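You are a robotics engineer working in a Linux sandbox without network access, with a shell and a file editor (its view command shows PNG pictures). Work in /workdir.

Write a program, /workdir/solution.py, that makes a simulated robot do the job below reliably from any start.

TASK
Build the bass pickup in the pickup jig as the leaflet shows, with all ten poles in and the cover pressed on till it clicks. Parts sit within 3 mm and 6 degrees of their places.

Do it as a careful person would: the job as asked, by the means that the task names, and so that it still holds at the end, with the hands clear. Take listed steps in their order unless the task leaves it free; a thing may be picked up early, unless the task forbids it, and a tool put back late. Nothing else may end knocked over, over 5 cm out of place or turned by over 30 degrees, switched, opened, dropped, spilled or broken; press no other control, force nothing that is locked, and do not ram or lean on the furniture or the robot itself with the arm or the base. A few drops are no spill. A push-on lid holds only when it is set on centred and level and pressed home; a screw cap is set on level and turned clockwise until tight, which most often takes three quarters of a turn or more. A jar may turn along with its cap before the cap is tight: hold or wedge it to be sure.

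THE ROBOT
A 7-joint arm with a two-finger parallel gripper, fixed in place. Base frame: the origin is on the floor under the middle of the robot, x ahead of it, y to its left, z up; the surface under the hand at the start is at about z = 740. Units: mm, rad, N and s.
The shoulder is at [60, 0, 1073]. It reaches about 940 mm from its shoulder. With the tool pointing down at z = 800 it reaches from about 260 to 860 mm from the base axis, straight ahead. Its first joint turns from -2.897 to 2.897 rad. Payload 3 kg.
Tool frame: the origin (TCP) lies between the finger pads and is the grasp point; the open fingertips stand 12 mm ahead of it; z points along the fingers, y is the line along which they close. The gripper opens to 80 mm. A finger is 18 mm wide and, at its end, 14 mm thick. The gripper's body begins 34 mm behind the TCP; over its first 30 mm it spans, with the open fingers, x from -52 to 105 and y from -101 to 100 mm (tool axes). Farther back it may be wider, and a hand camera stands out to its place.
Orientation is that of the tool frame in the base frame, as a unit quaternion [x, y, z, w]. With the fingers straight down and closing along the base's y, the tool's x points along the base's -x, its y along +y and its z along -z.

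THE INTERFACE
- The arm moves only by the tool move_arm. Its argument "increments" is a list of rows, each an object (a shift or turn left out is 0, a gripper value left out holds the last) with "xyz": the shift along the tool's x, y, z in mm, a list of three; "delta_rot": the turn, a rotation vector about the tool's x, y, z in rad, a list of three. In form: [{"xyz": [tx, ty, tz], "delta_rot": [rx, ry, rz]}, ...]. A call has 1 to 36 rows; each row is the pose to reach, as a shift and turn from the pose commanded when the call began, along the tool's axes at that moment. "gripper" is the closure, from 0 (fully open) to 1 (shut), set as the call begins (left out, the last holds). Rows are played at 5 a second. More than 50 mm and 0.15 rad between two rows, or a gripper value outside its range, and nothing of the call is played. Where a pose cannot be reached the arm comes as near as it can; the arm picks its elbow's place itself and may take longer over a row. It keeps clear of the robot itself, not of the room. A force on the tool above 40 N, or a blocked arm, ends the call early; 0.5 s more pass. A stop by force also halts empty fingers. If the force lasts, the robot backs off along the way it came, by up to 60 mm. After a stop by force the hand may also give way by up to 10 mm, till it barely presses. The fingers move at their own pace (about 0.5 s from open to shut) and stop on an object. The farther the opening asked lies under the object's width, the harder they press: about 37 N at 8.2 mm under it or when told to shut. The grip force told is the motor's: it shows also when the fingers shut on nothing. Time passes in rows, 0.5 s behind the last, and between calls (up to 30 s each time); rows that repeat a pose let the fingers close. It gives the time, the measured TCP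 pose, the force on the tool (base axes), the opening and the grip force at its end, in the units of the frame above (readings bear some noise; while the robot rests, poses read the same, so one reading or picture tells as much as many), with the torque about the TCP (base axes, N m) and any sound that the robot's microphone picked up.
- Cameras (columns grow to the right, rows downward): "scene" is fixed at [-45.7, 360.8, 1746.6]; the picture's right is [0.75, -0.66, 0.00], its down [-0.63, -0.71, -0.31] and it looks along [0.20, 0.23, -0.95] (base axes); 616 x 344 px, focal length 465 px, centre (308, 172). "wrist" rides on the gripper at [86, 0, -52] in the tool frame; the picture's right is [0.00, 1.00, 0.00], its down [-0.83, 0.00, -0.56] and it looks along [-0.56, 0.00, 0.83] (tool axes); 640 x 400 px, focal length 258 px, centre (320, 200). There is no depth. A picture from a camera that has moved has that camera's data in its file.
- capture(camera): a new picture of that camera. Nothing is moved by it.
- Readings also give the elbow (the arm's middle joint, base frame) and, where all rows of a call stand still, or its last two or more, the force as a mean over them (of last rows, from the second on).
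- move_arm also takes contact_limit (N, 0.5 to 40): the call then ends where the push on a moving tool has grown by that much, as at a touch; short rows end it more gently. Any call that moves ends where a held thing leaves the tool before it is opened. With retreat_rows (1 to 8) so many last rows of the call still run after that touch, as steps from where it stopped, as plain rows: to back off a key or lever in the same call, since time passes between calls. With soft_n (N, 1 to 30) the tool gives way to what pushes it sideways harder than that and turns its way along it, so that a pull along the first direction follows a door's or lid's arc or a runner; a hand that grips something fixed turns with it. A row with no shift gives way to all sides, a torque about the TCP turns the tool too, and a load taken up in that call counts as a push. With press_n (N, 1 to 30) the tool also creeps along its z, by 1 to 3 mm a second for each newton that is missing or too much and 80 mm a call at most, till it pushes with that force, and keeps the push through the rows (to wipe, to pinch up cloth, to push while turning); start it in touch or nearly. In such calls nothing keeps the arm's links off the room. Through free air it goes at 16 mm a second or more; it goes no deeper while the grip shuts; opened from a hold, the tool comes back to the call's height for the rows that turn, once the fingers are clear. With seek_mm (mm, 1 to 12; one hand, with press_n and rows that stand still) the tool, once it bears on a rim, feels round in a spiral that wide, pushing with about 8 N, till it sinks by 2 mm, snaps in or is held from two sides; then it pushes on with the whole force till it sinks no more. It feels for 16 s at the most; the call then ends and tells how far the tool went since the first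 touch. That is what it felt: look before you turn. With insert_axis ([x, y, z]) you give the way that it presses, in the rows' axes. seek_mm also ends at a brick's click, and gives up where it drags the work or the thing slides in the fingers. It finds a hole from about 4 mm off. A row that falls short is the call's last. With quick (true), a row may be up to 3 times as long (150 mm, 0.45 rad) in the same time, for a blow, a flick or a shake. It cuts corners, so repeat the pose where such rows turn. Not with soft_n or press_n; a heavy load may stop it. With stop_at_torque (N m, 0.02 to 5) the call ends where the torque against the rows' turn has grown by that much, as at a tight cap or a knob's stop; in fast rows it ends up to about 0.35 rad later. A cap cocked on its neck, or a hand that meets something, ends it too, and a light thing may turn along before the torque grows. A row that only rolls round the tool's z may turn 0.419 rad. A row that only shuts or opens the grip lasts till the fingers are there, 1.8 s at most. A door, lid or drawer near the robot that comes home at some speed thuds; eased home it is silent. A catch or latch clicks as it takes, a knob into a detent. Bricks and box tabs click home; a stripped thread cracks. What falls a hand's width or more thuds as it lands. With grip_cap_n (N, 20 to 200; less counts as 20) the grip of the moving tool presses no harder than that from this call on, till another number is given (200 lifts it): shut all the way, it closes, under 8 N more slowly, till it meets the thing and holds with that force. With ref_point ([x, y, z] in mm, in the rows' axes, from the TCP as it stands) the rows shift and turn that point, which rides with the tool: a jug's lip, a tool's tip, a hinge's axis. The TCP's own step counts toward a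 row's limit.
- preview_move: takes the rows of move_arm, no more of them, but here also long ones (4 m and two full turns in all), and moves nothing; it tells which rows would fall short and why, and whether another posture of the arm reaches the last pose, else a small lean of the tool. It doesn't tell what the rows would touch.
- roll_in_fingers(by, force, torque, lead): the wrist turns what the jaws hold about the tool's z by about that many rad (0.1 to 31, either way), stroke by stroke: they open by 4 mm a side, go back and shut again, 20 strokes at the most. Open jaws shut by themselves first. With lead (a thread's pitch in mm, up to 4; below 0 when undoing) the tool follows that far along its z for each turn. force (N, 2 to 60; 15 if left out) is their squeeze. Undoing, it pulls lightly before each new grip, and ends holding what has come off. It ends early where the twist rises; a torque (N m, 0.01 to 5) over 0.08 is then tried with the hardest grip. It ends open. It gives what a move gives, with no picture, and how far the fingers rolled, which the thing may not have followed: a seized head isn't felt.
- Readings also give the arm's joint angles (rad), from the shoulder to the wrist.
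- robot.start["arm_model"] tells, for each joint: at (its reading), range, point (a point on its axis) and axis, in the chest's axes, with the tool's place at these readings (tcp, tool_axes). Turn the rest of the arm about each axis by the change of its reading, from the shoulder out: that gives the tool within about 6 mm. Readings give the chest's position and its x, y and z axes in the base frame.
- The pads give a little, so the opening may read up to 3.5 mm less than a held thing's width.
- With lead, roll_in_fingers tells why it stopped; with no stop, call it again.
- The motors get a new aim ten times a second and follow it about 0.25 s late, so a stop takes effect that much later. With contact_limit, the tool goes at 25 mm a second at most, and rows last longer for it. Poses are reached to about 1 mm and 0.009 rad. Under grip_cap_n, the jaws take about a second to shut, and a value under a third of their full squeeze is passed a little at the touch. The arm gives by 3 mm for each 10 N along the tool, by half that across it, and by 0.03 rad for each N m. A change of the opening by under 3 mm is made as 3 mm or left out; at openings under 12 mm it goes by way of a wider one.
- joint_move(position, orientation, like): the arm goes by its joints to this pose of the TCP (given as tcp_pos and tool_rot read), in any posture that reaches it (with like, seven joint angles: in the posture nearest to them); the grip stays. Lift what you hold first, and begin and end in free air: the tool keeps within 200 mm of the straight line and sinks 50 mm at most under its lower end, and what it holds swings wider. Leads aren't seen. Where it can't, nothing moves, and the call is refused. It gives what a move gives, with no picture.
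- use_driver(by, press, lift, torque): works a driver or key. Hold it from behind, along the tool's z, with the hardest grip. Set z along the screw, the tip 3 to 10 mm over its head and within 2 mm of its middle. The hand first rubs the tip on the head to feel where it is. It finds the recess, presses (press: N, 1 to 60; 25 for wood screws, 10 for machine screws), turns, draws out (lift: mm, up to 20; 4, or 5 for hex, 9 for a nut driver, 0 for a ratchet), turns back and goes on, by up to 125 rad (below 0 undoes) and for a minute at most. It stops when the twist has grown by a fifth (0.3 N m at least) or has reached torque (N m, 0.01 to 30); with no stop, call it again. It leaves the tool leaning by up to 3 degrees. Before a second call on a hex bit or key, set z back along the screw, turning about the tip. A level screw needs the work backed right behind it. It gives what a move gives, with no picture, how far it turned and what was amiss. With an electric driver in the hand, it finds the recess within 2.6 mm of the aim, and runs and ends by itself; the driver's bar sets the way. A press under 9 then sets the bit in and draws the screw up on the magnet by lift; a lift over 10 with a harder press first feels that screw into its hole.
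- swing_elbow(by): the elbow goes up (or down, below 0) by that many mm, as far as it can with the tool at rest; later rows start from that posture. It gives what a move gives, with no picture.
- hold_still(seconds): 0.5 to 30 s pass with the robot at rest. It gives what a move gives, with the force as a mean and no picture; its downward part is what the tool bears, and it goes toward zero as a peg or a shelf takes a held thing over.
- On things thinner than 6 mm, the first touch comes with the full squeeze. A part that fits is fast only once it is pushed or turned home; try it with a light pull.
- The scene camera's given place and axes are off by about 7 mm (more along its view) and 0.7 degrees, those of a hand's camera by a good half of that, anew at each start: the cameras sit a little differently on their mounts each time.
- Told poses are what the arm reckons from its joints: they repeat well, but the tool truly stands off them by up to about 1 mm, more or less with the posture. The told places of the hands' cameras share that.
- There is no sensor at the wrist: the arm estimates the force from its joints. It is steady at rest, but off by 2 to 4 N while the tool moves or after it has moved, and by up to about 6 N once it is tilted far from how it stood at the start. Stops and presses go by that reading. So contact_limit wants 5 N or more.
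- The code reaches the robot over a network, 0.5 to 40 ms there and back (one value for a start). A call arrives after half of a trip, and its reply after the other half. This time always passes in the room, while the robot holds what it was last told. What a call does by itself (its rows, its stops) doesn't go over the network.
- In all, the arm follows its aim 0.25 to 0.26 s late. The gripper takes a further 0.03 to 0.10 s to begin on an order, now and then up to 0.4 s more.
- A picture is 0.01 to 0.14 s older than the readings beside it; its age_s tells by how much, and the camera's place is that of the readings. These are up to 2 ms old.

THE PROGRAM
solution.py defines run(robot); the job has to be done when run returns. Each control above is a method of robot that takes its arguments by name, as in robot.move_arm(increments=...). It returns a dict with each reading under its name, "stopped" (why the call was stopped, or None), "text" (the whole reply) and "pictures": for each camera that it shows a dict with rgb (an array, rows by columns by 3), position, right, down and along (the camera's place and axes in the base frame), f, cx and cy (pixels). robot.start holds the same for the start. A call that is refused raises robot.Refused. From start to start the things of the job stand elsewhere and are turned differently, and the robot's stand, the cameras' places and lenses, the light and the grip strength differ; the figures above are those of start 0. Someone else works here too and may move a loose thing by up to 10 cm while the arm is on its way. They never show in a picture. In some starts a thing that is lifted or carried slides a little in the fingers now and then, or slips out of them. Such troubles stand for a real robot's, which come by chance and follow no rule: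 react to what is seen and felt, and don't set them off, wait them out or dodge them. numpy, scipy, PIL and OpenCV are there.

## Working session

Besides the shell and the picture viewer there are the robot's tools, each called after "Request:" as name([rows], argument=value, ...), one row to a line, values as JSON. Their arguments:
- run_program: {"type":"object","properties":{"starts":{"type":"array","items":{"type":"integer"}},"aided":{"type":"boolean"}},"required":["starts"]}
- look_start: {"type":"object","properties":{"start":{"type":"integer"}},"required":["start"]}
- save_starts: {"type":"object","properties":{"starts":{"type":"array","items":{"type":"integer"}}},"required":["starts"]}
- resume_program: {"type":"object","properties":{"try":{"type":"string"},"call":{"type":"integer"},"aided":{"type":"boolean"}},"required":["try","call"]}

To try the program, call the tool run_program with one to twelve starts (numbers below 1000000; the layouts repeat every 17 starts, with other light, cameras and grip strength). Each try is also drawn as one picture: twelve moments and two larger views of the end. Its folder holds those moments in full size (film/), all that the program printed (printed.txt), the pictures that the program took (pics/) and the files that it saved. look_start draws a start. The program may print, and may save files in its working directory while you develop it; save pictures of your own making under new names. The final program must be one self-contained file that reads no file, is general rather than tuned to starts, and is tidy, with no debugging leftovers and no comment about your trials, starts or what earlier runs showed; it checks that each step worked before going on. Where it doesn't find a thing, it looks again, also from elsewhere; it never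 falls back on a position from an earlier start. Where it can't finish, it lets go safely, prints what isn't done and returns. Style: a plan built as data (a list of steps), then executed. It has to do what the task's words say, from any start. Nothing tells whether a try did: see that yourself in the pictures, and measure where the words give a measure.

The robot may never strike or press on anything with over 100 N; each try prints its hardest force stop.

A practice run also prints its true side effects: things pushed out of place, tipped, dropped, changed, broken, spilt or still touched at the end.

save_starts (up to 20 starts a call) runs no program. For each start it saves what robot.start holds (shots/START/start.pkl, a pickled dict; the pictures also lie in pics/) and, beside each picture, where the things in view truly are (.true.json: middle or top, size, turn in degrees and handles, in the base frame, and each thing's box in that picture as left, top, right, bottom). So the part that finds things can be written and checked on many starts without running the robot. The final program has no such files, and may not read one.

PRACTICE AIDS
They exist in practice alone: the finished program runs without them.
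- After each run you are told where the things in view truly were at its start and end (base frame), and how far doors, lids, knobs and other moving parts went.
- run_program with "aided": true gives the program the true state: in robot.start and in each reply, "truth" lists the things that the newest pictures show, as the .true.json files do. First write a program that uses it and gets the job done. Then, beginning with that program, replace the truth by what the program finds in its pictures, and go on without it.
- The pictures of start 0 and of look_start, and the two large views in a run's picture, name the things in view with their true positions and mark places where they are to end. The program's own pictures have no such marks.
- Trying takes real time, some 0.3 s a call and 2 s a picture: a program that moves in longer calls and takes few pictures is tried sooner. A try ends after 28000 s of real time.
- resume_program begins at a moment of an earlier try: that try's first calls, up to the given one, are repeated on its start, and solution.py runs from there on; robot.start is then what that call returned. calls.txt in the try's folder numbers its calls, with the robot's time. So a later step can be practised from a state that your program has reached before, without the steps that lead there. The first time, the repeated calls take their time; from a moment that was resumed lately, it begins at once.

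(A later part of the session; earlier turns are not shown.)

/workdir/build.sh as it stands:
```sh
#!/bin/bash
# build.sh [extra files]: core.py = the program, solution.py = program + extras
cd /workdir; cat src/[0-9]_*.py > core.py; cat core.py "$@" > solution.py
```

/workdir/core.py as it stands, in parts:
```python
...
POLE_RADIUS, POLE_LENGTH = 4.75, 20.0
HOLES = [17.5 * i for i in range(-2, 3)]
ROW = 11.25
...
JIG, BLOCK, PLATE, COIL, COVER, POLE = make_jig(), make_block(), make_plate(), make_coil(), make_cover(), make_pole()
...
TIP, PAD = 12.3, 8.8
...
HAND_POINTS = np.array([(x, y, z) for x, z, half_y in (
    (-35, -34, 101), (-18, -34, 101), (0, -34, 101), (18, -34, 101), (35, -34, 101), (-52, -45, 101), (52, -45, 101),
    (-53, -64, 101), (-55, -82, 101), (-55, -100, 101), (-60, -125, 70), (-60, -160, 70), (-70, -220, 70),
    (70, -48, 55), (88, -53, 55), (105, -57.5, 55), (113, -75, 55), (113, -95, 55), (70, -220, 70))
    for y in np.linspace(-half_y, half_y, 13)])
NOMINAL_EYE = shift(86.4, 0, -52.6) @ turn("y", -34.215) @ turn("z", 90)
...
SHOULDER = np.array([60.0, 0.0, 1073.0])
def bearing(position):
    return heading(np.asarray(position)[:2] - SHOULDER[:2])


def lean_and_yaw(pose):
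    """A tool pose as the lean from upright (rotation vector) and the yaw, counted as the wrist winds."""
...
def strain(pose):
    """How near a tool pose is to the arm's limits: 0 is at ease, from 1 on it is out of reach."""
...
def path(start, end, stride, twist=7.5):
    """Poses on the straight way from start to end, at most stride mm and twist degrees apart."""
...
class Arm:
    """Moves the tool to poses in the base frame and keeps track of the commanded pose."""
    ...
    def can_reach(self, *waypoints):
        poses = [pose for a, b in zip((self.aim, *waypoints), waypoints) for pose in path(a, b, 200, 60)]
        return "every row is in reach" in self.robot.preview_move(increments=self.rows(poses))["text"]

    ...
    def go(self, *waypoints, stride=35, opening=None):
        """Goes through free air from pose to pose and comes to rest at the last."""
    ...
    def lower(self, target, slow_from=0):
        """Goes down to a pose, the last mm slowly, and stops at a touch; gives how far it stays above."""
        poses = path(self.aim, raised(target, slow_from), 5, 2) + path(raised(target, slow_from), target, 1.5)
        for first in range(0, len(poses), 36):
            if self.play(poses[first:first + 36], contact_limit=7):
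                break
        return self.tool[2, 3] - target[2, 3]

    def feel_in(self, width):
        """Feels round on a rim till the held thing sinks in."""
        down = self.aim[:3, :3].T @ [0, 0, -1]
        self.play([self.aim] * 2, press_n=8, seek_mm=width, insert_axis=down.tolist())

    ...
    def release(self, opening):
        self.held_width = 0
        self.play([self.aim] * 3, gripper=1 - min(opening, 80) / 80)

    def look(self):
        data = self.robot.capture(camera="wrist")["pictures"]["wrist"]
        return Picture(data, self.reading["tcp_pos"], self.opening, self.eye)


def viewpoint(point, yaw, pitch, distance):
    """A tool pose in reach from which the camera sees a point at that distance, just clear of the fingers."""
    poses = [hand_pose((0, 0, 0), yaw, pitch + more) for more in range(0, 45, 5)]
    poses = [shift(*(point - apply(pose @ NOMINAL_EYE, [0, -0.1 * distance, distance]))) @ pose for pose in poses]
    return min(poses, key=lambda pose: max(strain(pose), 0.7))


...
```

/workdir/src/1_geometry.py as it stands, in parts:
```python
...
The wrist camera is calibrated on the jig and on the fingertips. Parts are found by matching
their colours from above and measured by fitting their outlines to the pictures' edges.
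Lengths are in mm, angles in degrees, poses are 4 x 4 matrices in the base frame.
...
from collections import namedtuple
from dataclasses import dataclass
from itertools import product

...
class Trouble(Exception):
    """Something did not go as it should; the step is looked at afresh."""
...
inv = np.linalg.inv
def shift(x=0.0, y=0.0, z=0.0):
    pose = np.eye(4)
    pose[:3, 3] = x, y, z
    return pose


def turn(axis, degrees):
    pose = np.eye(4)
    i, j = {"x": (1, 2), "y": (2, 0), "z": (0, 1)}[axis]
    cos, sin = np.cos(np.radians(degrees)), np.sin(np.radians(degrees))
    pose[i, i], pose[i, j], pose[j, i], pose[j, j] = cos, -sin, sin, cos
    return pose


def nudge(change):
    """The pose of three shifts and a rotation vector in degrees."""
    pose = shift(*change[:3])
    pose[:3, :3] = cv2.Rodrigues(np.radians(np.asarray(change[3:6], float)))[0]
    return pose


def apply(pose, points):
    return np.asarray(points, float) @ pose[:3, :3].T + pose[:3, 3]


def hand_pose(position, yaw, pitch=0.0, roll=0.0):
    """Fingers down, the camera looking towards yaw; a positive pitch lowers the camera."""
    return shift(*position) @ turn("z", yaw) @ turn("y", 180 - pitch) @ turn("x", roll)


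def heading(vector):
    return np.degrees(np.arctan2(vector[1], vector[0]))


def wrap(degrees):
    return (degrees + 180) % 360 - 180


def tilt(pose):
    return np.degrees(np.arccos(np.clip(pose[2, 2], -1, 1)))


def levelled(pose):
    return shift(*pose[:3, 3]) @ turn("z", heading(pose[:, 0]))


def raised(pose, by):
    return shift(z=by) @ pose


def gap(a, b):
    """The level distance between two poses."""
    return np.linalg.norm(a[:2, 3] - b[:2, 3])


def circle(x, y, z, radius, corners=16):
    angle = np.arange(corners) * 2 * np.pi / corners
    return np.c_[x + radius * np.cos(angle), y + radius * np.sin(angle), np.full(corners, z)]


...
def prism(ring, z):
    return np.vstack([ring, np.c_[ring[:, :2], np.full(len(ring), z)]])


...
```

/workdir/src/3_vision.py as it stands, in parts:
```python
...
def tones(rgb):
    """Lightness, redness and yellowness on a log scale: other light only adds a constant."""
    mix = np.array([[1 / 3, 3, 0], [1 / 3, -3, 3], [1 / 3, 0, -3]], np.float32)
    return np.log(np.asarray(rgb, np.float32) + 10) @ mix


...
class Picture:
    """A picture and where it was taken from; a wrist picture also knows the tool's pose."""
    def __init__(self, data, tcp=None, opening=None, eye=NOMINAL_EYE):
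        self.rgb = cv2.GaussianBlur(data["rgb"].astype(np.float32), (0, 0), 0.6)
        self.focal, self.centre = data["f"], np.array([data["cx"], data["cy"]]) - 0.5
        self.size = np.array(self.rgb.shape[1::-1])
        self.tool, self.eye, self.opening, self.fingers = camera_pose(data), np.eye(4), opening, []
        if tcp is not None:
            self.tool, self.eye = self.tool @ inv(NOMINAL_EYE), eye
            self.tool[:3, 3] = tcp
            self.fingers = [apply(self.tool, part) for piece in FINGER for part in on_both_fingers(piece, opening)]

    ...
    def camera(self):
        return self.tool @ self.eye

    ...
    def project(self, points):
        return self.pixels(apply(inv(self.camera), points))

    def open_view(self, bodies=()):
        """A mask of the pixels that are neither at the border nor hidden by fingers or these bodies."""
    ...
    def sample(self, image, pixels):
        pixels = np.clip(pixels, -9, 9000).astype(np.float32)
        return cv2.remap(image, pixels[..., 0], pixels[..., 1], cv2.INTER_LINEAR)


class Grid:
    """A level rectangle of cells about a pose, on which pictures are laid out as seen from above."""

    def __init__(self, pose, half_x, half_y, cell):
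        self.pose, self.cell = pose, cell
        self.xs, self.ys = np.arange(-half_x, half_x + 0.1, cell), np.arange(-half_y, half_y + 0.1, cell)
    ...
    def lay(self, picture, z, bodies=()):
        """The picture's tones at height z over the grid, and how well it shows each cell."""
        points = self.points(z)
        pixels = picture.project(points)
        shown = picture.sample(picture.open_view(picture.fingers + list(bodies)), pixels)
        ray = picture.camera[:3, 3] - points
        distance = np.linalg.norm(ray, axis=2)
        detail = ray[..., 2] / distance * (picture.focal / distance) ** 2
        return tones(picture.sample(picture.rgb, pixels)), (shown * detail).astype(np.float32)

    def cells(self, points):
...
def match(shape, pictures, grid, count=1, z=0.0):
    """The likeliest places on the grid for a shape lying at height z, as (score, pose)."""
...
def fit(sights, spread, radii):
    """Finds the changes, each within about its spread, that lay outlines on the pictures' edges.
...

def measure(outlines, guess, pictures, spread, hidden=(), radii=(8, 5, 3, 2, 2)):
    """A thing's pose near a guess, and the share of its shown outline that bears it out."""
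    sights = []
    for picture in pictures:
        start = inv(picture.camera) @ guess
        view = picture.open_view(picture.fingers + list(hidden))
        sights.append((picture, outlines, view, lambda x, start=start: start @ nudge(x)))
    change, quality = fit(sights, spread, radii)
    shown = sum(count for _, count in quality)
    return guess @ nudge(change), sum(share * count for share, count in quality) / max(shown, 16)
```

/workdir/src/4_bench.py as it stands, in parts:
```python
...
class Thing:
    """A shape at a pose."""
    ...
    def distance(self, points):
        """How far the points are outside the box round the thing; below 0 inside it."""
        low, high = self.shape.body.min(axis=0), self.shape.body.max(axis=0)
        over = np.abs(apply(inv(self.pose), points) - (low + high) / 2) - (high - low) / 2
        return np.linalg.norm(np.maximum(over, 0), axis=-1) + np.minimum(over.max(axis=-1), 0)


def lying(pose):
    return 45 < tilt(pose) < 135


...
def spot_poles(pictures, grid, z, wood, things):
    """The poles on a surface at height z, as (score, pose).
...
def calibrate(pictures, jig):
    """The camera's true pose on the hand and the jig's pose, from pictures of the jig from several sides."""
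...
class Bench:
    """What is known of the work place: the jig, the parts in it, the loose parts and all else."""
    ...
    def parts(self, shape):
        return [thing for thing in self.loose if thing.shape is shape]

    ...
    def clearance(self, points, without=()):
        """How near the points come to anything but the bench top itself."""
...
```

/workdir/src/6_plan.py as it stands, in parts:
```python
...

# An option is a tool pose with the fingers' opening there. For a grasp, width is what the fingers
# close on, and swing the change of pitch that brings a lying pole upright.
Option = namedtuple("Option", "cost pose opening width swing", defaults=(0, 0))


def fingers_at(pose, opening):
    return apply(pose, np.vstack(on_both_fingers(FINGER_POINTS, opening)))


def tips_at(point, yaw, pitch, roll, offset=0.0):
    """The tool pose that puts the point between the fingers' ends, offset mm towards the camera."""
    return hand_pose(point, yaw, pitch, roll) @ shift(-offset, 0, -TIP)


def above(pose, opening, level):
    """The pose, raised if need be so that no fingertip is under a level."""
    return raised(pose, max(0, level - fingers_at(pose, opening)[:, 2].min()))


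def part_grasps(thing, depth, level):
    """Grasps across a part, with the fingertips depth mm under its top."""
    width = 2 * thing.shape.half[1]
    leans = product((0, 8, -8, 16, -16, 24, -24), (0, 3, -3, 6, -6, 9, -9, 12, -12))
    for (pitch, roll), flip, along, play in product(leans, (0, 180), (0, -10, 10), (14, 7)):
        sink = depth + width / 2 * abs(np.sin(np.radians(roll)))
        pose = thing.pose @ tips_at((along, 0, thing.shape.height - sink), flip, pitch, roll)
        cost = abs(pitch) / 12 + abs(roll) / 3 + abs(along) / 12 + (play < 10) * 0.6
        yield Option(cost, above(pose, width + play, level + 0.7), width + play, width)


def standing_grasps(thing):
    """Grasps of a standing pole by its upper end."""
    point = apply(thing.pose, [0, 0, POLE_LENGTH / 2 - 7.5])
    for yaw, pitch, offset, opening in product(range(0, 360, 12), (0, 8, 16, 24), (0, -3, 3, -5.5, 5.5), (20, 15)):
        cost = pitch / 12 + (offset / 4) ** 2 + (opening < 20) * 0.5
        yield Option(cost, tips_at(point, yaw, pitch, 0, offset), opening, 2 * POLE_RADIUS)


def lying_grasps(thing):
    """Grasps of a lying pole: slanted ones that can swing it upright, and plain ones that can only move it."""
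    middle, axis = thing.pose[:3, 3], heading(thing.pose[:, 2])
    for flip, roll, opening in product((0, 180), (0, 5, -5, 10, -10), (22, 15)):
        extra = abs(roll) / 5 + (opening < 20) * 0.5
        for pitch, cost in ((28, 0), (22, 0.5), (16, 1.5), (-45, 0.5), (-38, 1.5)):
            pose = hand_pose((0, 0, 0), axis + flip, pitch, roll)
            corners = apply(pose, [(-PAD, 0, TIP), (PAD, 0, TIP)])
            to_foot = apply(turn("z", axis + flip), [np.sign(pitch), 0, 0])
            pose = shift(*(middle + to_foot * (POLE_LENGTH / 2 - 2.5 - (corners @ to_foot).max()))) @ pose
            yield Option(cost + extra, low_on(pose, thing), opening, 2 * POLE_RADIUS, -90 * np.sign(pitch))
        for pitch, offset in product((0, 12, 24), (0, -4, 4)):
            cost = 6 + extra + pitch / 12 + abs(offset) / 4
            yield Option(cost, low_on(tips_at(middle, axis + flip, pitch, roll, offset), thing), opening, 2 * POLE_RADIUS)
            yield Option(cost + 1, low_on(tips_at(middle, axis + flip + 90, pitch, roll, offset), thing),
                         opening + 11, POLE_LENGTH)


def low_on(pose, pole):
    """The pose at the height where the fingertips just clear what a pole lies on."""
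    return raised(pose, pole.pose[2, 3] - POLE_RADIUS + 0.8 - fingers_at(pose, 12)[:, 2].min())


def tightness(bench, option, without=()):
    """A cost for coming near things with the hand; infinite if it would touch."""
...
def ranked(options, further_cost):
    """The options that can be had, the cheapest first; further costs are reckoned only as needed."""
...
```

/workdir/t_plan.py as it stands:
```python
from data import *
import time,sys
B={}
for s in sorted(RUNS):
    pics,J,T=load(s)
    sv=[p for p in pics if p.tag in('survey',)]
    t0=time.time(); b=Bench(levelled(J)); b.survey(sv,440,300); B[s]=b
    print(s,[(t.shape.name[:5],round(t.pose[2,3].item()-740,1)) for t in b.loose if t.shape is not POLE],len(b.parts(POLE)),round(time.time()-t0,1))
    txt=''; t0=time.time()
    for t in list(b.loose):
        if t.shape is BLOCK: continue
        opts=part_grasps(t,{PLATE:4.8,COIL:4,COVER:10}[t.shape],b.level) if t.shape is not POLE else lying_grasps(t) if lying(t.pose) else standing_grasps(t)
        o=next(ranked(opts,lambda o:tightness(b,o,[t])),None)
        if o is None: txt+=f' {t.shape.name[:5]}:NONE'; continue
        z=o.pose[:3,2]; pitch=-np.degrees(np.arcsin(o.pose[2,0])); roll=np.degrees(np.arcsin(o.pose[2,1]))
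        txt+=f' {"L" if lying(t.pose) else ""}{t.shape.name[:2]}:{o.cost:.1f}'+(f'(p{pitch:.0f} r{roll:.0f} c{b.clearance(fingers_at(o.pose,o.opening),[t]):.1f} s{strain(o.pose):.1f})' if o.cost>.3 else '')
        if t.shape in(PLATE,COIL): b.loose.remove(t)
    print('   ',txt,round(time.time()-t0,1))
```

```bash
cd /workdir && python3 - <<'E'
s=open('src/3_vision.py').read()
a=s.index("def measure(")
s=s[:a]+'''def measure(outlines, guess, pictures, spread, hidden=(), radii=(8, 5, 3, 2, 2)):
    """A thing's pose near a guess, and the share of its shown outline that bears it out.

    Of several pictures the three with the best view count, and each may be a little out of place.
    """
    def sight(index, picture):
        start = inv(picture.camera) @ guess
        view = picture.open_view(picture.fingers + list(hidden))
        return picture, outlines, view, lambda x: start @ shift(*x[6 + 3 * index:9 + 3 * index]) @ nudge(x)

    pictures = sorted(pictures, key=lambda picture: -picture.detail(apply(guess, outlines[-1].points)[None]).sum())[:3]
    slack = [0.7 * (len(pictures) > 1)] * 3 * len(pictures)
    change, quality = fit([sight(*item) for item in enumerate(pictures)], [*spread, *slack], radii)
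    shown = sum(count for _, count in quality)
    return guess @ nudge(change), sum(share * count for share, count in quality) / max(shown, 16)


'''
s=s.replace('''        points = self.points(z)
        pixels = picture.project(points)
        shown = picture.sample(picture.open_view(picture.fingers + list(bodies)), pixels)
        ray = picture.camera[:3, 3] - points
        distance = np.linalg.norm(ray, axis=2)
        detail = ray[..., 2] / distance * (picture.focal / distance) ** 2
        return tones(picture.sample(picture.rgb, pixels)), (shown * detail).astype(np.float32)
''','''        points = self.points(z)
        return tones(picture.sample(picture.rgb, picture.project(points))), picture.detail(points, bodies)
''')
s=s.replace('''        return cv2.remap(image, pixels[..., 0], pixels[..., 1], cv2.INTER_LINEAR)
''','''        return cv2.remap(image, pixels[..., 0], pixels[..., 1], cv2.INTER_LINEAR)

    def detail(self, points, bodies=()):
        """Pixels per square mm of a level surface at these points; 0 where they don't show."""
        shown = self.sample(self.open_view(self.fingers + list(bodies)), self.project(points))
        ray = self.camera[:3, 3] - points
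        return (shown * ray[..., 2] * self.focal ** 2 / np.linalg.norm(ray, axis=2) ** 3).astype(np.float32)
''')
s=s.replace("        self.size = np.array(self.rgb.shape[1::-1])\n","")
open('src/3_vision.py','w').write(s)

s=open('src/4_bench.py').read()
s=s.replace('''        """How far the points are outside the box round the thing; below 0 inside it."""
        low, high = self.shape.body.min(axis=0), self.shape.body.max(axis=0)
        over = np.abs(apply(inv(self.pose), points) - (low + high) / 2) - (high - low) / 2
''','''        """How far the points are outside the thing, taken as a cylinder or a box; below 0 inside it."""
        local, half_height = apply(inv(self.pose), points), self.shape.height / 2
        if self.shape is POLE:
            over = np.stack([np.hypot(local[..., 0], local[..., 1]) - POLE_RADIUS, np.abs(local[..., 2]) - half_height], -1)
        else:
            over = np.abs(local - [0, 0, half_height]) - [*self.shape.half, half_height]
''')
open('src/4_bench.py','w').write(s)

s=open('src/6_plan.py').read()
a=s.index("# An option"); b=s.index("def fingers_at")
s=s[:a]+'''# An option is a tool pose with the fingers' opening there. For a grasp, width is what the fingers
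# close on; a makeshift one only serves to move the thing to a better place, and swing is the change
# of pitch that brings a lying pole upright.
Option = namedtuple("Option", "cost pose opening width makeshift swing", defaults=(0, False, 0))


'''+s[b:]
a=s.index("def part_grasps"); b=s.index("def low_on")
s=s[:a]+'''def part_grasps(thing, depth, level):
    """Grasps across a part, with the fingertips depth mm under its top."""
    width = 2 * thing.shape.half[1]
    leans = product((0, 8, -8, 16, -16, 26, -26), (0, 3, -3, 7, -7, 12, -12, 18, -18))
    for (pitch, roll), flip, along in product(leans, (0, 180), (0, -10, 10, -22, 22, -34, 34)):
        makeshift = abs(roll) > 3 or abs(along) > 10 or abs(pitch) > (16 if depth > 4 else 0)
        sink = (max(depth, 8) if makeshift else depth) + width / 2 * abs(np.sin(np.radians(roll)))
        pose = above(thing.pose @ tips_at((along, 0, thing.shape.height - sink), flip, pitch, roll), width, level + 0.8)
        cost = abs(pitch) / 12 + abs(roll) / 3 + abs(along) / 12 + 2 * makeshift
        yield Option(cost, pose, width + 14, width, makeshift)
        yield Option(cost + 0.6, pose, width + 7, width, makeshift)


@cache
def round_grasps():
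    """Grasps by the upper end of a pole that stands with its centre at the origin."""
    choices = product(range(0, 360, 6), (0, 8, 16, 24), (0, -3, 3, -5.2, 5.2, -6.5, 6.5), (20, 15))
    return [Option(pitch / 12 + (offset / 4) ** 2 + (opening < 20) * 0.5, tips_at((0, 0, 2.5), yaw, pitch, 0, offset),
                   opening, 2 * POLE_RADIUS, abs(offset) > 6) for yaw, pitch, offset, opening in choices]


def standing_grasps(thing):
    place = shift(*thing.pose[:3, 3])
    return [option._replace(pose=place @ option.pose) for option in round_grasps()]


def lying_grasps(thing):
    """Grasps of a lying pole: slanted ones that can swing it upright, and plain ones that can only move it."""
    middle, axis = thing.pose[:3, 3], heading(thing.pose[:, 2])
    for flip, roll, opening in product((0, 180), (0, 5, -5, 10, -10), (22, 15)):
        extra = 3 + abs(roll) / 5 + (opening < 20) * 0.5
        for pitch, cost in ((28, 0), (22, 0.5), (16, 1.5), (-45, 0.5), (-38, 1.5)):
            pose = hand_pose((0, 0, 0), axis + flip, pitch, roll)
            corners = apply(pose, [(-PAD, 0, TIP), (PAD, 0, TIP)])
            to_foot = apply(turn("z", axis + flip), [np.sign(pitch), 0, 0])
            pose = shift(*(middle + to_foot * (POLE_LENGTH / 2 - 2.5 - (corners @ to_foot).max()))) @ pose
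            yield Option(cost + extra, low_on(pose, thing), opening, 2 * POLE_RADIUS, True, -90 * np.sign(pitch))
        for pitch, offset in product((0, 12, 24), (0, -4, 4)):
            cost = 6 + extra + pitch / 12 + abs(offset) / 4
            across, lengthwise = (low_on(tips_at(middle, axis + flip + more, pitch, roll, offset), thing) for more in (0, 90))
            yield Option(cost, across, opening, 2 * POLE_RADIUS, True)
            yield Option(cost + 1, lengthwise, opening + 11, POLE_LENGTH, True)


'''+s[b:]
open('src/6_plan.py','w').write(s)
s=open('src/1_geometry.py').read()
s=s.replace("from itertools import product","from functools import cache\nfrom itertools import islice, product")
open('src/1_geometry.py','w').write(s)
E
cat > src/7_job.py <<'E'
# ---------------------------------------------------------------------------- the job

# A seat is a part's place in the jig's frame, and how deep the fingers take the part for it.
Seat = namedtuple("Seat", "shape x y z depth")

PLATE_SEAT = Seat(PLATE, 0, 0, 16, 4.8)
COIL_SEATS = [Seat(COIL, 0, ROW, 19, 10), Seat(COIL, 0, -ROW, 19, 3.8)]
POLE_SEATS = [Seat(POLE, x, y, 29, 7.5) for y in (ROW, -ROW) for x in HOLES]
COVER_SEAT = Seat(COVER, 0, 0, 19.5, 10)
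BENCH_Z, HOVER = 740, 45


class Job:
    def __init__(self, robot):
        self.robot, self.arm = robot, Arm(robot)
        self.bench = self.stack = self.held = self.grip = None
        self.surveyed, self.setbacks = False, 0
        self.random = np.random.default_rng(1)

    # ---- getting about

    def room(self, pose, opening):
        points = [fingers_at(pose, opening), apply(pose, HAND_POINTS)]
        if self.held:
            line = np.linspace(-1, 1, 9)
            body = self.held.shape.body
            points.append(apply(pose @ self.grip, np.vstack([body * [along, 1, 1] for along in line])))
        points = np.vstack(points)
        return min(self.bench.clearance(points), points[:, 2].min() - self.bench.level)

    def travel(self, target, opening=None):
        """Goes to a pose, at the least height at which the hand and its load clear everything."""
        start, widest = self.arm.aim, max(self.arm.opening, opening or 0)
        for height in min(start[2, 3], target[2, 3]) + np.arange(0, 300, 10):
            up, over = (raised(pose, max(0, height - pose[2, 3])) for pose in (start, target))
            if all(self.room(pose, widest) > 9 for pose in path(up, over, 12, 6)):
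                break
        if opening is not None and up[2, 3] > start[2, 3]:
            self.arm.go(up)
        self.arm.go(up, over, target, stride=28 if self.held else 40, opening=opening)

    def view(self, point, yaw, pitch, distance, opening=80):
        self.travel(viewpoint(point, yaw, pitch, distance), opening)
        return self.arm.look()

    def choose(self, options, further_cost, what):
        """The cheapest option that the arm reaches; after setbacks, chance brings in other ones."""
        def cost(option):
            turning = abs(lean_and_yaw(option.pose)[1] - lean_and_yaw(self.arm.aim)[1])
            return further_cost(option) + turning / 400 + self.random.uniform(0, min(self.setbacks, 3) / 2)

        for option in islice(ranked(options, cost), 12):
            if self.arm.can_reach(raised(option.pose, HOVER), option.pose):
                return option
        raise Trouble(f"found no way to {what}")

    # ---- finding things

    def find_jig(self):
        scene = Picture(self.robot.capture(camera="scene")["pictures"]["scene"])
        hints = [pose for _, pose in match(JIG, [scene], Grid(shift(300, 200, BENCH_Z), 600, 700, 3))]
        hints += [turn("z", angle) @ shift(620, 0, BENCH_Z) for angle in (45, 80, 10, -25, 115, -60)]
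        for point in [hint[:3, 3] for hint in hints if 350 < gap(hint, np.eye(4)) < 850]:
            self.arm.go(viewpoint(point, bearing(point), -15, 400), opening=80)
            picture = self.arm.look()
            for _, guess in match(JIG, [picture], Grid(shift(*point), 330, 330, 2), 2):
                pose, share = measure(JIG.outlines, guess, [picture], (10, 10, 5, 1, 1, 5))
                if share > 0.6:
                    facing_away = abs(wrap(heading(pose[:, 1]) - bearing(pose[:3, 3]))) < 90
                    self.bench = Bench(levelled(pose) @ turn("z", 0 if facing_away else 180))
                    return
        raise Trouble("the jig is nowhere to be seen")

    def calibrate_camera(self):
        top, back = apply(self.bench.jig.pose, [0, 0, 16]), self.bench.back
        views = ((-75, 0), (0, -25), (0, 15), (90, -25), (90, 0), (170, 0))
        pictures = [self.view(top, back + yaw, pitch, 165) for yaw, pitch in views]
        self.arm.eye, self.stack = calibrate(pictures, self.bench.jig.pose)
        self.bench = Bench(self.stack)

    def survey(self):
        """Looks over the bench; wider, nearer and from other sides with each setback."""
        spots = [(-220, -135), (0, -135), (220, -135), (220, 110), (0, 110), (-220, 110)]
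        wide = self.setbacks > 1
        if wide:
            spots += [(-330, -20), (-260, -290), (0, -270), (260, -290), (380, -120), (380, 110), (110, 0), (-110, 0)]
        pictures = [self.view(apply(self.bench.jig.pose, [*spot, 0]), self.bench.back + wide * self.random.uniform(-25, 25),
                              -15, 250) for spot in spots]
        self.bench.survey(pictures, *((520, 420) if wide else (440, 320)))
        self.surveyed = True

    def seat_pose(self, seat):
        return (self.bench.jig.pose if seat is PLATE_SEAT else self.stack) @ shift(seat.x, seat.y, seat.z)

    def look_again(self, thing, picture):
        """A loose thing's pose in a near picture."""
        if thing.shape is not POLE:
            pose, share = measure(thing.shape.outlines, thing.pose, [picture], (4, 4, 2, 2, 2, 4), radii=(14, 9, 6, 4, 3, 2, 2))
            pose = levelled(pose) if tilt(pose) < 3 else pose
        else:
            foot = thing.pose[2, 3] - (POLE_RADIUS if lying(thing.pose) else POLE_LENGTH / 2)
            grid = Grid(shift(*thing.pose[:2, 3], foot), 22, 22, 0.5)
            spots = [spot for score, spot in spot_poles([picture], grid, 0, self.bench.wood, self.bench.things)
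                     if score > 0.3 and lying(spot) == lying(thing.pose) and gap(spot, thing.pose) < 8]
            if not spots:
                raise Trouble("the pole is not where it was")
            if lying(thing.pose):
                pose, share = measure(POLE.outlines[1:], spots[0], [picture], (0, 1, 1, 6, 0, 0), radii=(3, 2, 2))
                pose, share = pose @ turn("x", 180 * (pose[:3, 2] @ thing.pose[:3, 2] < 0)), 1
            else:
                pose, share = measure(POLE.outlines[:1], shift(*spots[0][:3, 3]), [picture], (1, 1, 0, 0, 0, 0), radii=(3, 2, 2))
        if share < 0.55:
            raise Trouble(f"the {thing.shape.name} is not where it was")
        return pose

    def look_in_hand(self, picture):
        """Measures how the held part lies between the fingers."""
        shape, tool = self.held.shape, picture.tool
        if shape is POLE:
            tries = [measure(shape.outlines, tool @ self.grip @ shift(z=-slide), [picture], (0.3, 0.3, 2, 1, 1, 0), radii=(4, 3, 2, 2))
                     for slide in (0, 2, 4)]
        else:
            tries = [measure(shape.outlines, tool @ self.grip @ turn("y", pivot), [picture], (3, 0.7, 3, 3, 5, 1),
                             radii=(16, 10, 6, 4, 3, 3)) for pivot in (0, -7, 7)]
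        pose, share = tries[0] if tries[0][1] > 0.75 else max(tries, key=lambda item: item[1])
        if share < 0.45:
            raise Trouble(f"can't make out the {shape.name} in the hand")
        self.grip = inv(tool) @ pose

    def look_at_holes(self, picture, row):
        """Measures the coil in a row; the stack has a little play in the jig."""
        outlines = [line for x, line in zip(HOLES, COIL.outlines) if Seat(POLE, x, row, 29, 7.5) not in self.bench.built]
        hidden = [apply(thing.pose, prism(circle(0, 0, 10, POLE_RADIUS), 5))
                  for thing in self.bench.built.values() if thing.shape is POLE]
        if self.held:
            hidden.append(apply(picture.tool @ self.grip, self.held.shape.body))
        offset = shift(0, row, 19)
        pose, share = measure(outlines + COIL.outlines[5:], self.stack @ offset, [picture], (1, 1, 0, 0, 0, 1), hidden, (5, 3, 2, 2))
        if share < 0.45:
            raise Trouble("can't make out the coil's holes")
        self.restack(pose @ inv(offset))

    def restack(self, stack):
        for thing in self.bench.built.values():
            thing.pose = stack @ inv(self.stack) @ thing.pose
        self.stack = stack

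    def pole_excess(self, seat, picture):
        """How far the pole in a seat stands too high; None if there is none."""
        for excess in (0, 3, 6):
            pose, share = measure(POLE.outlines[:1], raised(self.seat_pose(seat), excess), [picture],
                                  (0.2, 0.2, 2, 0, 0, 0), radii=(3, 2, 2))
            top = apply(pose, circle(0, 0, POLE_LENGTH / 2, 2.5, 8))[None]
            tone = np.median(tones(picture.sample(picture.rgb, picture.project(top)))[0], axis=0) - self.bench.wood
            if share > 0.5 and tone[0] > -1 and np.linalg.norm(tone[1:] - [-0.32, -0.54]) < 0.4:
                return pose[2, 3] - self.seat_pose(seat)[2, 3]
        return None

    def look_at_stack(self):
        return self.view(apply(self.stack, [0, 0, 30]), self.bench.back, -15, 150)

    def confirm_part(self, seat, picture):
        """Takes a part as built if the picture shows it in its seat."""
        wanted = self.seat_pose(seat)
        pose, share = measure(seat.shape.outlines, wanted, [picture], (2, 2, 3, 2, 2, 2))
        error = inv(wanted) @ pose
        if share < 0.6 or np.hypot(*error[:2, 3]) > 2.5 or abs(error[2, 3]) > 2.2 or tilt(error) > 2 or abs(heading(error[:, 0])) > 3:
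            return False
        pose, _ = measure(seat.shape.outlines, wanted, [picture], (2, 2, 0, 0, 0, 2))
        self.restack(pose @ shift(-seat.x, -seat.y, -seat.z))
        self.bench.built[seat] = Thing(seat.shape, pose)
        return True

    def count_poles(self, picture):
        for seat in POLE_SEATS:
            if self.pole_excess(seat, picture) is None:
                self.bench.built.pop(seat, None)
            else:
                self.bench.built[seat] = Thing(POLE, self.seat_pose(seat))

    # ---- taking and putting down

    def grasps(self, thing, depth):
        if thing.shape is not POLE:
            return part_grasps(thing, depth, self.bench.level)
        return lying_grasps(thing) if lying(thing.pose) else standing_grasps(thing)

    def easiest(self, seat):
        """The loose part for a seat that is easiest to take."""
        def cost(thing):
            best = next(ranked(self.grasps(thing, seat.depth), lambda option: tightness(self.bench, option, [thing])), None)
            return best.cost if best else np.inf

        things, costs = sorted(self.bench.parts(seat.shape), key=lambda thing: gap(thing.pose, self.stack)), []
        if not things:
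            raise Trouble(f"no loose {seat.shape.name} is to be seen")
        for thing in things:
            costs.append(cost(thing))
            if costs[-1] < 1:
                break
        return things[int(np.argmin(costs))]

    def pick(self, thing, depth):
        """Takes a thing up, after a last look from just above it; gives the grasp."""
        for _ in range(3):
            grasp = self.choose(self.grasps(thing, depth), lambda option: tightness(self.bench, option, [thing]),
                                f"take the {thing.shape.name}")
            self.travel(raised(grasp.pose, HOVER), grasp.opening)
            before, thing.pose = thing.pose, self.look_again(thing, self.arm.look())
            if np.abs(thing.body - apply(before, thing.shape.body)).max() < 5:
                break
        target = above(thing.pose @ inv(before) @ grasp.pose, grasp.width, self.bench.level + 0.8)
        if self.arm.lower(target, 12) > 1.5:
            raise Trouble(f"something is in the fingers' way at the {thing.shape.name}")
        self.arm.grip(grasp.width)
        self.bench.loose.remove(thing)
        self.held, self.grip = thing, inv(self.arm.tool) @ thing.pose
        self.grip = shift(y=-(inv(target) @ thing.pose)[1, 3] * 0 + (inv(target) @ thing.pose)[1, 3] - self.grip[1, 3]) @ self.grip
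        self.arm.go(raised(self.arm.aim, 25), stride=10)
        return grasp

    def fetch(self, seat):
        """Ends with a part for the seat in the hand, held such that it can be fitted."""
        thing = self.easiest(seat)
        for _ in range(4):
            grasp = self.pick(thing, seat.depth)
            if not grasp.makeshift:
                return
            if grasp.swing:
                self.stand_up(grasp.swing)
            else:
                self.set_aside()
        raise Trouble(f"can't get a good hold of the {thing.shape.name}")

    def put_down(self, option, pose):
        """Lowers the held thing till it rests, and lets go."""
        self.travel(raised(option.pose, 25))
        self.arm.lower(raised(option.pose, -1.5), 8)
        self.arm.release(option.opening)
        self.held.pose = pose
        self.bench.loose.append(self.held)
        self.held = None
        self.arm.go(raised(self.arm.aim, 30), stride=10)

    def set_aside(self):
        """Puts the held thing on a free, handy piece of the bench."""
        shape, opening, now = self.held.shape, self.arm.opening + 12, self.arm.aim @ self.grip
        if shape is not POLE:
            resting = levelled(now)
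        else:
            resting = shift(*now[:3, 3]) @ turn("z", heading(now[:, 2])) @ turn("y", 90) if lying(now) else shift(*now[:3, 3])
        height = resting[2, 3] - apply(resting, shape.body)[:, 2].min()
        axis, options = heading(resting[:, 2 if lying(resting) else 0]), []
        for u, v, flip in product(range(-260, 261, 20), range(-220, 121, 20), (-90, 90)):
            spot = apply(self.bench.jig.pose, [u, v, height])
            move = shift(*spot) @ turn("z", bearing(spot) + flip - axis) @ shift(*-now[:3, 3])
            cost = gap(move @ now, now) / 150 + abs(gap(move @ now, shift(*SHOULDER)) - 560) / 150
            options.append(Option(cost, above(move @ self.arm.aim, opening, self.bench.level + 0.8), opening))

        def crowding(option):
            around = apply(shift(*(option.pose @ self.grip)[:2, 3], self.bench.level + 5),
                           np.vstack([circle(0, 0, 0, radius, 24) for radius in (0, 20, 40, 55, 70)]))
            return tightness(self.bench, option) + 100 / max(self.bench.clearance(around), 1e-3) - 100 / 30

        option = self.choose(options, crowding, f"put the {shape.name} down")
        move = option.pose @ inv(self.arm.aim)
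        pose = move @ resting
        pose[2, 3] = self.bench.level + height
        self.put_down(option, pose)

    def stand_up(self, swing):
        """Swings the held pole upright and stands it near an edge of the jig or the block.

        There the slanted hand has room below it. What lean is left, the pole loses by itself.
        """
        foot = self.arm.aim[:3, :3] @ [np.sign(swing), 0, 0]
        grip = self.grip @ turn("x", 180 * ((self.arm.aim @ self.grip)[:3, 2] @ foot > 0))
        grip = grip @ turn("z", heading(grip[1, :2]) - 90)
        spots = [apply(self.bench.jig.pose, [x, y, 16]) for x, y in product((-76, 76), (-18, 0, 18))]
        spots += [apply(self.bench.jig.pose, [x, -42, 16]) for x in (-15, 15)]
        spots += [apply(block.pose, [x, y, 18]) for block in self.bench.parts(BLOCK)
                  for x, y in [(-76, 0), (76, 0), *product((-48, -16, 16, 48), (-36, 36))]]
        options = []
        for spot, yaw, lean in product(spots, range(0, 360, 15), (0, 5, 10, 14)):
            leaning = [shift(*spot) @ turn("z", yaw) @ turn("y", side * lean) @ shift(z=POLE_LENGTH / 2 + lean / 12) @ inv(grip)
                       for side in (-1, 1)]
            pose = min(leaning, key=lambda pose: pose[2, 2])
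            outward = pose[:2, 2] @ (spot - SHOULDER)[:2] / np.linalg.norm((spot - SHOULDER)[:2])
            options.append(Option((lean / 8) ** 2 + 4 * max(abs(outward + 0.1) - 0.3, 0) + gap(pose, self.arm.aim) / 400, pose, 22))
        option = self.choose(options, lambda option: tightness(self.bench, option), "stand the pole up")
        bottom = apply(option.pose @ grip, [0, 0, -POLE_LENGTH / 2])
        self.put_down(option, shift(*min(spots, key=lambda spot: np.linalg.norm(spot - bottom))) @ shift(z=POLE_LENGTH / 2))

    # ---- fitting

    def line_up(self, seat):
        """Brings the held part over its seat and lines it up by sight.

        Gives the tool pose that would seat it, and how far above that the fingers have to stay.
        """
        opening, hover = self.arm.opening + 7, 29 if seat.shape is POLE else 30

        def seating(angle):
            return self.seat_pose(seat) @ turn("z", angle) @ inv(self.grip)

        def drop(pose):
            lifts = np.arange(0, 25, 0.5)
            return next((lift for lift in lifts if self.bench.clearance(fingers_at(raised(pose, lift), opening)) > 0.5), np.inf)

        def cost(option):
            return drop(option.pose) / 8 + tightness(self.bench, option._replace(pose=raised(option.pose, min(drop(option.pose), 25) + 8)))

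        options = [Option(0, seating(angle), opening) for angle in range(0, 360, 10 if seat.shape is POLE else 180)]
        tool = self.choose(options, cost, f"fit the {seat.shape.name}").pose
        angle = heading((inv(self.seat_pose(seat)) @ tool @ self.grip)[:, 0])
        for _ in range(4):
            self.travel(raised(tool, hover))
            picture = self.arm.look()
            self.look_in_hand(picture)
            if seat.shape is POLE:
                self.look_at_holes(picture, seat.y)
            before, tool = tool, seating(angle)
            if np.abs(apply(tool @ self.grip, seat.shape.body) - apply(before @ self.grip, seat.shape.body)).max() < 2.5:
                return tool, drop(tool)
        raise Trouble(f"the {seat.shape.name} doesn't keep still in the fingers")

    def let_go(self):
        self.arm.release(self.arm.opening + 7.5)
        self.held = None
        self.arm.go(raised(self.arm.aim, 36), stride=10)

    def fit_part(self, seat):
        if seat in self.bench.built:
            return
        self.fetch(seat)
        for _ in range(3):
            tool, drop = self.line_up(seat)
            if drop > 8:
                raise Trouble(f"held like this, the {seat.shape.name} can't be set low enough")
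            short = self.arm.lower(raised(tool, drop), 20 if seat is COVER_SEAT else 8)
            if short > 2.5 and seat is COVER_SEAT:
                self.arm.feel_in(3)
                short = self.arm.tool[2, 3] - tool[2, 3] - drop
            if short < 2.5:
                break
            self.arm.go(raised(self.arm.aim, 15), stride=10)
        self.let_go()
        if not self.confirm_part(seat, self.look_at_stack()):
            raise Trouble(f"the {seat.shape.name} doesn't sit right")

    def fit_pole(self, seat):
        if seat in self.bench.built:
            return
        self.fetch(seat)
        for _ in range(3):
            tool, drop = self.line_up(seat)
            drop = min(drop, 11)
            self.arm.lower(raised(tool, drop), 19 - drop)
            touch = self.arm.tool[2, 3]
            if touch - tool[2, 3] < 12:
                break
            self.arm.feel_in(3)
            if touch - self.arm.tool[2, 3] > 2.5:
                break
            self.arm.go(raised(self.arm.aim, 15), stride=10)
        else:
            raise Trouble("the pole doesn't go into its hole")
        self.let_go()
        excess = self.pole_excess(seat, self.arm.look())
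        if excess is None:
            raise Trouble("the pole is not in its hole")
        self.bench.built[seat] = Thing(POLE, self.seat_pose(seat))
        if excess > 1.5:
            self.press_pole(seat)

    def press_pole(self, seat):
        pose = tips_at(apply(self.seat_pose(seat), [0, 0, POLE_LENGTH / 2]), lean_and_yaw(self.arm.aim)[1], 0, 0)
        self.travel(raised(pose, 20), 0)
        self.arm.lower(raised(pose, -1), 10)
        self.arm.play([self.arm.aim] * 4, press_n=20)
        self.arm.go(raised(self.arm.aim, 36), stride=10)

    def check_poles(self):
        """Makes sure that all ten poles are in and down before the cover hides the coils."""
        picture = self.look_at_stack()
        self.look_at_holes(picture, ROW)
        self.count_poles(picture)
        for seat in POLE_SEATS:
            if seat not in self.bench.built:
                self.fit_pole(seat)
                return self.check_poles()
            if (self.pole_excess(seat, picture) or 0) > 1.5:
                self.press_pole(seat)

    def press_cover(self):
        """Presses on both long rims of the cover, a little harder each time, till it clicks."""
        top = apply(self.seat_pose(COVER_SEAT), [0, 0, COVER.height])
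        options = [Option(0, tips_at(top, heading(self.stack[:, 0]) + flip, 0, 0), 38) for flip in (0, 180)]
        pose = self.choose(options, lambda option: 0, "press the cover").pose
        self.travel(raised(pose, 20), 38)
        self.arm.lower(raised(pose, -1), 8)
        while not self.arm.clicked and self.arm.aim[2, 3] > pose[2, 3] - 18:
            if self.arm.play([raised(self.arm.aim, -0.5), raised(self.arm.aim, -1.0)]):
                break
        self.arm.go(raised(pose, 30), stride=8)
        if not self.arm.clicked:
            raise Trouble("the cover didn't click")

    def clear_hand(self):
        if not self.confirm_part(COVER_SEAT, self.look_at_stack()):
            raise Trouble("the cover doesn't sit right")
        self.arm.go(raised(self.arm.aim, 80))

    # ---- after a setback

    def free_hand(self):
        """Gets the hand up and empty, without dropping anything."""
        if not self.arm.held_width:
            self.held = None
            self.arm.release(max(self.arm.opening + 6, 16))
        if self.bench and self.arm.tool[2, 3] < self.bench.level + 90:
            self.arm.go(raised(self.arm.aim, 35), stride=10)
        if self.held:
            self.set_aside()

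    def take_stock(self):
        """Sees afresh what is in the jig and what lies about."""
        built, picture = self.bench.built, self.look_at_stack()
        if not self.confirm_part(COVER_SEAT, picture):
            built.pop(COVER_SEAT, None)
            if all(seat in built for seat in COIL_SEATS):
                self.count_poles(picture)
            elif PLATE_SEAT in built:
                for seat in COIL_SEATS:
                    if not self.confirm_part(seat, picture):
                        built.pop(seat, None)
            else:
                self.confirm_part(PLATE_SEAT, picture)
        self.survey()


Step = namedtuple("Step", "what action arguments", defaults=[()])

PLAN = [
    Step("find the jig", Job.find_jig),
    Step("calibrate the wrist camera", Job.calibrate_camera),
    Step("find the parts", Job.survey),
    Step("lay the baseplate in the jig", Job.fit_part, [PLATE_SEAT]),
    *[Step(f"set coil {number} on its pins", Job.fit_part, [seat]) for number, seat in enumerate(COIL_SEATS, 1)],
    *[Step(f"put in pole {number}", Job.fit_pole, [seat]) for number, seat in enumerate(POLE_SEATS, 1)],
    Step("check the poles", Job.check_poles),
    Step("set the cover on", Job.fit_part, [COVER_SEAT]),
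    Step("press the cover till it clicks", Job.press_cover),
    Step("check the cover and clear the hand", Job.clear_hand),
]
ATTEMPTS = 8


def carry_out(job, step):
    """Tries a step, taking stock after each setback; tells whether it worked."""
    for job.setbacks in range(ATTEMPTS):
        try:
            if job.setbacks:
                job.free_hand()
                if job.surveyed:
                    job.take_stock()
            step.action(job, *step.arguments)
            return True
        except (Trouble, job.robot.Refused) as trouble:
            print(f"{step.what}: {trouble}")
    return False


def run(robot):
    job = Job(robot)
    for index, step in enumerate(PLAN):
        if not carry_out(job, step):
            with suppress(Trouble, robot.Refused):
                job.free_hand()
            print("Not done:", "; ".join(rest.what for rest in PLAN[index:]))
            return
    print("The pickup is built and its cover has clicked.")
E
python3 - <<'E'
s=open('/workdir/src/7_job.py').read()
s=s.replace("        self.grip = shift(y=-(inv(target) @ thing.pose)[1, 3] * 0 + (inv(target) @ thing.pose)[1, 3] - self.grip[1, 3]) @ self.grip\n","        self.grip[1, 3] = (inv(target) @ thing.pose)[1, 3]\n")
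open('/workdir/src/7_job.py','w').write(s)
s=open('/workdir/src/1_geometry.py').read()
s=s.replace("from dataclasses","from contextlib import suppress\nfrom dataclasses")
open('/workdir/src/1_geometry.py','w').write(s)
E
cat > dev.py <<'E'


# ======== development wrapper (not part of the final program)
import pickle, time, traceback, sys
np.set_printoptions(precision=2, suppress=True, linewidth=170)
LOG=open('log.txt','w'); SHOTS=[]; STATE={'clock':0}
def L(*a): print(f"[{STATE['clock']:6.1f}]",*a,file=LOG,flush=True)
def desc(T):
    lean,yaw=lean_and_yaw(T)
    return f"{T[:3,3].round(1)} yaw{yaw:.0f} p{-np.degrees(np.arcsin(T[2,0])):.1f} r{np.degrees(np.arcsin(T[2,1])):.1f}"
def wrapm(cls,name,after):
    f=getattr(cls,name)
    def g(self,*a,**k):
        r=f(self,*a,**k); after(self,r,*a,**k); return r
    setattr(cls,name,g)
_measure=measure
def measure(outlines,guess,pictures,spread,*a,**k):
    pose,share=_measure(outlines,guess,pictures,spread,*a,**k)
    who=sys._getframe(1).f_code.co_name
    if who in('<listcomp>','<lambda>'): who=sys._getframe(2).f_code.co_name
    if len(pictures)==1 and sys._getframe(2).f_code.co_name not in('count_poles','check_poles'):
        d=inv(pictures[0].tool)[:3,:3]@(pose[:3,3]-guess[:3,3]); r=Rotation.from_matrix((inv(guess)@pose)[:3,:3]).as_rotvec(True)
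        L(f"   {who} pic{getattr(pictures[0],'n',-1)} share {share:.2f} d(tool) {d} rot {r.round(1)} at {pose[:3,3].round(1)}")
    for p in pictures:
        if hasattr(p,'n'): SHOTS[p.n]['fits'].append((who,[(o.points,o.solid) for o in outlines],pose,share))
    return pose,share
def _look(self):
    r=self.robot.capture(camera="wrist"); data=r["pictures"]["wrist"]
    p=Picture(data,self.reading["tcp_pos"],self.opening,self.eye); p.n=len(SHOTS)
    SHOTS.append(dict(data=data,tcp=self.reading["tcp_pos"],opening=self.opening,eye=self.eye,truth=r.get('truth'),fits=[],who=sys._getframe(1).f_code.co_name))
    return p
Arm.look=_look
_play=Arm.play
def play(self,poses,**o):
    try: return _play(self,poses,**o)
    finally:
        r=self.reading; STATE['clock']=r['clock']; STATE['calls']=STATE.get('calls',0)+1
        extra=[l for l in r['text'].split('\n') if any(k in l for k in('heard','first touch','out of reach'))]
        who=sys._getframe(1).f_code.co_name
        if r['stopped'] or extra or who in('press_cover','grip'):
            L(f"   {who}: {desc(self.tool)} w{self.opening:.1f} F{np.array(r['ft_force'])} {(r['stopped'] or '')[:60]} {extra}")
Arm.play=play
wrapm(Arm,'lower',lambda s,r,t,*a:L(f"   lower -> short {r:.1f} miss(tool) {(inv(t)@s.tool)[:3,3]} at {desc(s.tool)} Fz {s.reading['ft_force'][2]}"))
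wrapm(Job,'choose',lambda s,r,o,c,what:L(f"  choose {what}: cost {r.cost:.1f} {desc(r.pose)} open {r.opening:.0f} makeshift {r.makeshift} swing {r.swing} strain {strain(r.pose):.1f}"))
wrapm(Job,'survey',lambda s,r:L('  survey',[(t.shape.name[:5]+'L'*lying(t.pose),*t.pose[:3,3].round().astype(int).tolist()) for t in s.bench.loose]))
wrapm(Job,'calibrate_camera',lambda s,r:L('  eye',(s.arm.eye@inv(NOMINAL_EYE))[:3,3],'jig',s.stack[:3,3],s.bench.back))
wrapm(Job,'line_up',lambda s,r,seat:L(f"  lined up {desc(r[0])} drop {r[1]} grip {s.grip[:3,3]}"))
wrapm(Job,'count_poles',lambda s,r,p:L('  poles',''.join('x' if q in s.bench.built else '.' for q in POLE_SEATS),[None if (e:=s.pole_excess(q,p)) is None else round(float(e),1) for q in POLE_SEATS] if 0 else ''))
_carry=carry_out
def carry_out(job,step):
    L('STEP',step.what); STATE['job']=job; return _carry(job,step)
_print=print
def print(*a,**k):
    _print(*a,**k)
    if 'file' not in k: L('PRINT',*a)
_run=run
def run(robot):
    t=time.process_time()
    try: _run(robot)
    except Exception: L(traceback.format_exc()); raise
    finally:
        L('cpu',time.process_time()-t,'pictures',len(SHOTS),'calls',STATE.get('calls'))
        pickle.dump(SHOTS,open('shots.pkl','wb'))
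E
./build.sh dev.py; python3 t_plan.py
```

```text
0 [('pole ', -0.2), ('basep', 14.4), ('coil', -0.3), ('coil', 0.5), ('cover', 0.5)] 10 6.7
     ba:0.4(p0 r0 c17.4 s0.0) co:0.0 co:0.0 co:7.7(p0 r-12 c22.6 s0.7) po:0.6(p0 r0 c3.1 s0.0) po:0.0 po:2.2(p0 r0 c3.4 s0.0) po:0.0 po:0.3(p0 r0 c4.1 s0.0) po:0.0 po:0.2 po:0.2 po:0.7(p8 r0 c9.9 s0.0) po:1.3(p16 r0 c7.8 s0.0) 1.2
1 [('pole ', -0.5), ('basep', 13.7), ('coil', 0.1), ('coil', -0.5), ('cover', 0.1)] 10 6.6
     ba:0.0 co:0.0 co:0.0 co:1.5(p0 r0 c2.3 s0.0) po:0.3 po:0.0 po:0.0 po:0.0 po:0.0 po:0.0 po:0.0 po:0.0 po:1.2(p8 r0 c30.0 s0.2) po:1.6(p16 r0 c20.0 s0.0) 0.5
2 [('pole ', -0.4), ('basep', 13.6), ('coil', -0.1), ('coil', -0.1), ('cover', -0.4)] 10 6.5
     ba:0.0 co:0.0 co:0.0 co:0.9(p0 r0 c30.0 s0.0) po:1.2(p0 r0 c2.8 s0.0) pole:NONE po:0.3(p0 r0 c4.1 s0.0) po:0.0 po:0.9(p0 r0 c4.1 s0.0) po:0.0 po:0.7(p8 r0 c16.5 s0.0) po:0.0 po:0.0 po:0.7(p8 r0 c25.2 s0.0) 1.9
3 [('pole ', -0.7), ('basep', 13.4), ('coil', -0.2), ('coil', -0.3), ('cover', -0.2)] 10 6.5
     ba:2.3(p0 r-3 c16.0 s0.0) co:0.0 co:0.0 co:0.0 po:0.0 po:0.0 po:0.0 po:0.0 po:0.0 po:0.0 po:0.0 po:0.0 po:0.0 po:0.3(p0 r0 c30.0 s0.2) 0.3
4 [('pole ', -0.5), ('basep', 14.2), ('coil', 0.2), ('coil', 0.2), ('cover', 0.1)] 10 6.4
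     ba:0.0 co:0.0 co:0.0 co:1.6(p0 r0 c5.6 s0.0) po:0.0 po:0.0 po:0.7(p8 r0 c30.0 s0.0) po:0.0 po:0.0 po:0.5(p0 r0 c3.3 s0.0) po:0.2 po:0.0 po:0.3(p0 r0 c27.1 s0.2) Lpo:4.8(p22 r0 c2.3 s0.0) 0.6
5 [('pole ', -1.3), ('basep', 13.1), ('coil', -0.5), ('coil', -0.1), ('cover', -1.1)] 10 6.6
     ba:0.1 co:0.0 co:9.6(p8 r-18 c22.3 s0.0) co:4.9(p0 r-7 c29.6 s0.0) po:0.3(p0 r0 c4.2 s0.0) po:0.0 po:1.1(p0 r0 c3.2 s0.0) po:0.0 po:0.0 po:0.0 po:4.5(p8 r0 c1.9 s0.0) po:0.0 po:0.8(p8 r0 c6.4 s0.0) po:0.8(p8 r0 c16.1 s0.1) 1.6
7 [('pole ', -0.8), ('basep', 13.2), ('coil', 0.2), ('coil', 0.1), ('cover', -1.1)] 10 6.3
     ba:0.0 co:0.0 co:0.0 co:1.4(p8 r0 c30.0 s0.0) po:0.7(p0 r0 c5.7 s0.0) po:0.0 po:0.0 po:0.0 po:0.0 po:0.4(p0 r0 c4.0 s0.0) po:0.7(p8 r0 c22.9 s0.0) po:0.0 po:0.7(p8 r0 c9.2 s0.0) Lpo:4.1(p22 r0 c5.4 s0.0) 0.7
11 [('pole ', -0.7), ('basep', 13.0), ('coil', 0.1), ('coil', -0.1), ('cover', -0.4)] 10 6.3
     ba:0.5(p0 r0 c17.0 s0.0) co:0.0 co:4.1(p16 r0 c30.0 s0.0) co:0.0 po:0.0 po:0.0 po:0.0 po:0.0 po:0.0 po:0.0 po:0.0 Lpo:4.2(p22 r0 c8.6 s0.0) po:0.0 Lpo:4.2(p22 r0 c10.7 s0.0) 0.3
12 [('pole ', -0.9), ('basep', 13.7), ('coil', -0.5), ('coil', -0.0), ('cover', -0.4)] 10 6.4
     ba:4.7(p16 r-3 c6.6 s0.7) co:0.0 co:0.0 co:0.7(p0 r0 c13.9 s0.4) po:0.0 po:0.0 po:0.0 po:0.0 po:1.3(p16 r0 c8.9 s0.0) po:1.8(p0 r0 c1.8 s0.0) po:0.0 po:0.0 po:2.6(p24 r0 c17.9 s0.0) po:4.1(p24 r0 c3.6 s0.2) 1.1
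14 [('pole ', -1.0), ('basep', 13.0), ('coil', -0.2), ('coil', 0.3), ('cover', -1.3)] 10 6.0
     ba:0.4(p0 r0 c16.8 s0.0) co:0.0 co:0.0 co:0.0 po:0.0 po:0.4(p0 r0 c4.0 s0.0) po:0.1 po:0.0 po:0.0 po:0.0 po:0.0 pole:NONE po:0.7(p8 r0 c30.0 s0.0) po:1.3(p16 r0 c26.3 s0.0) 0.7
```

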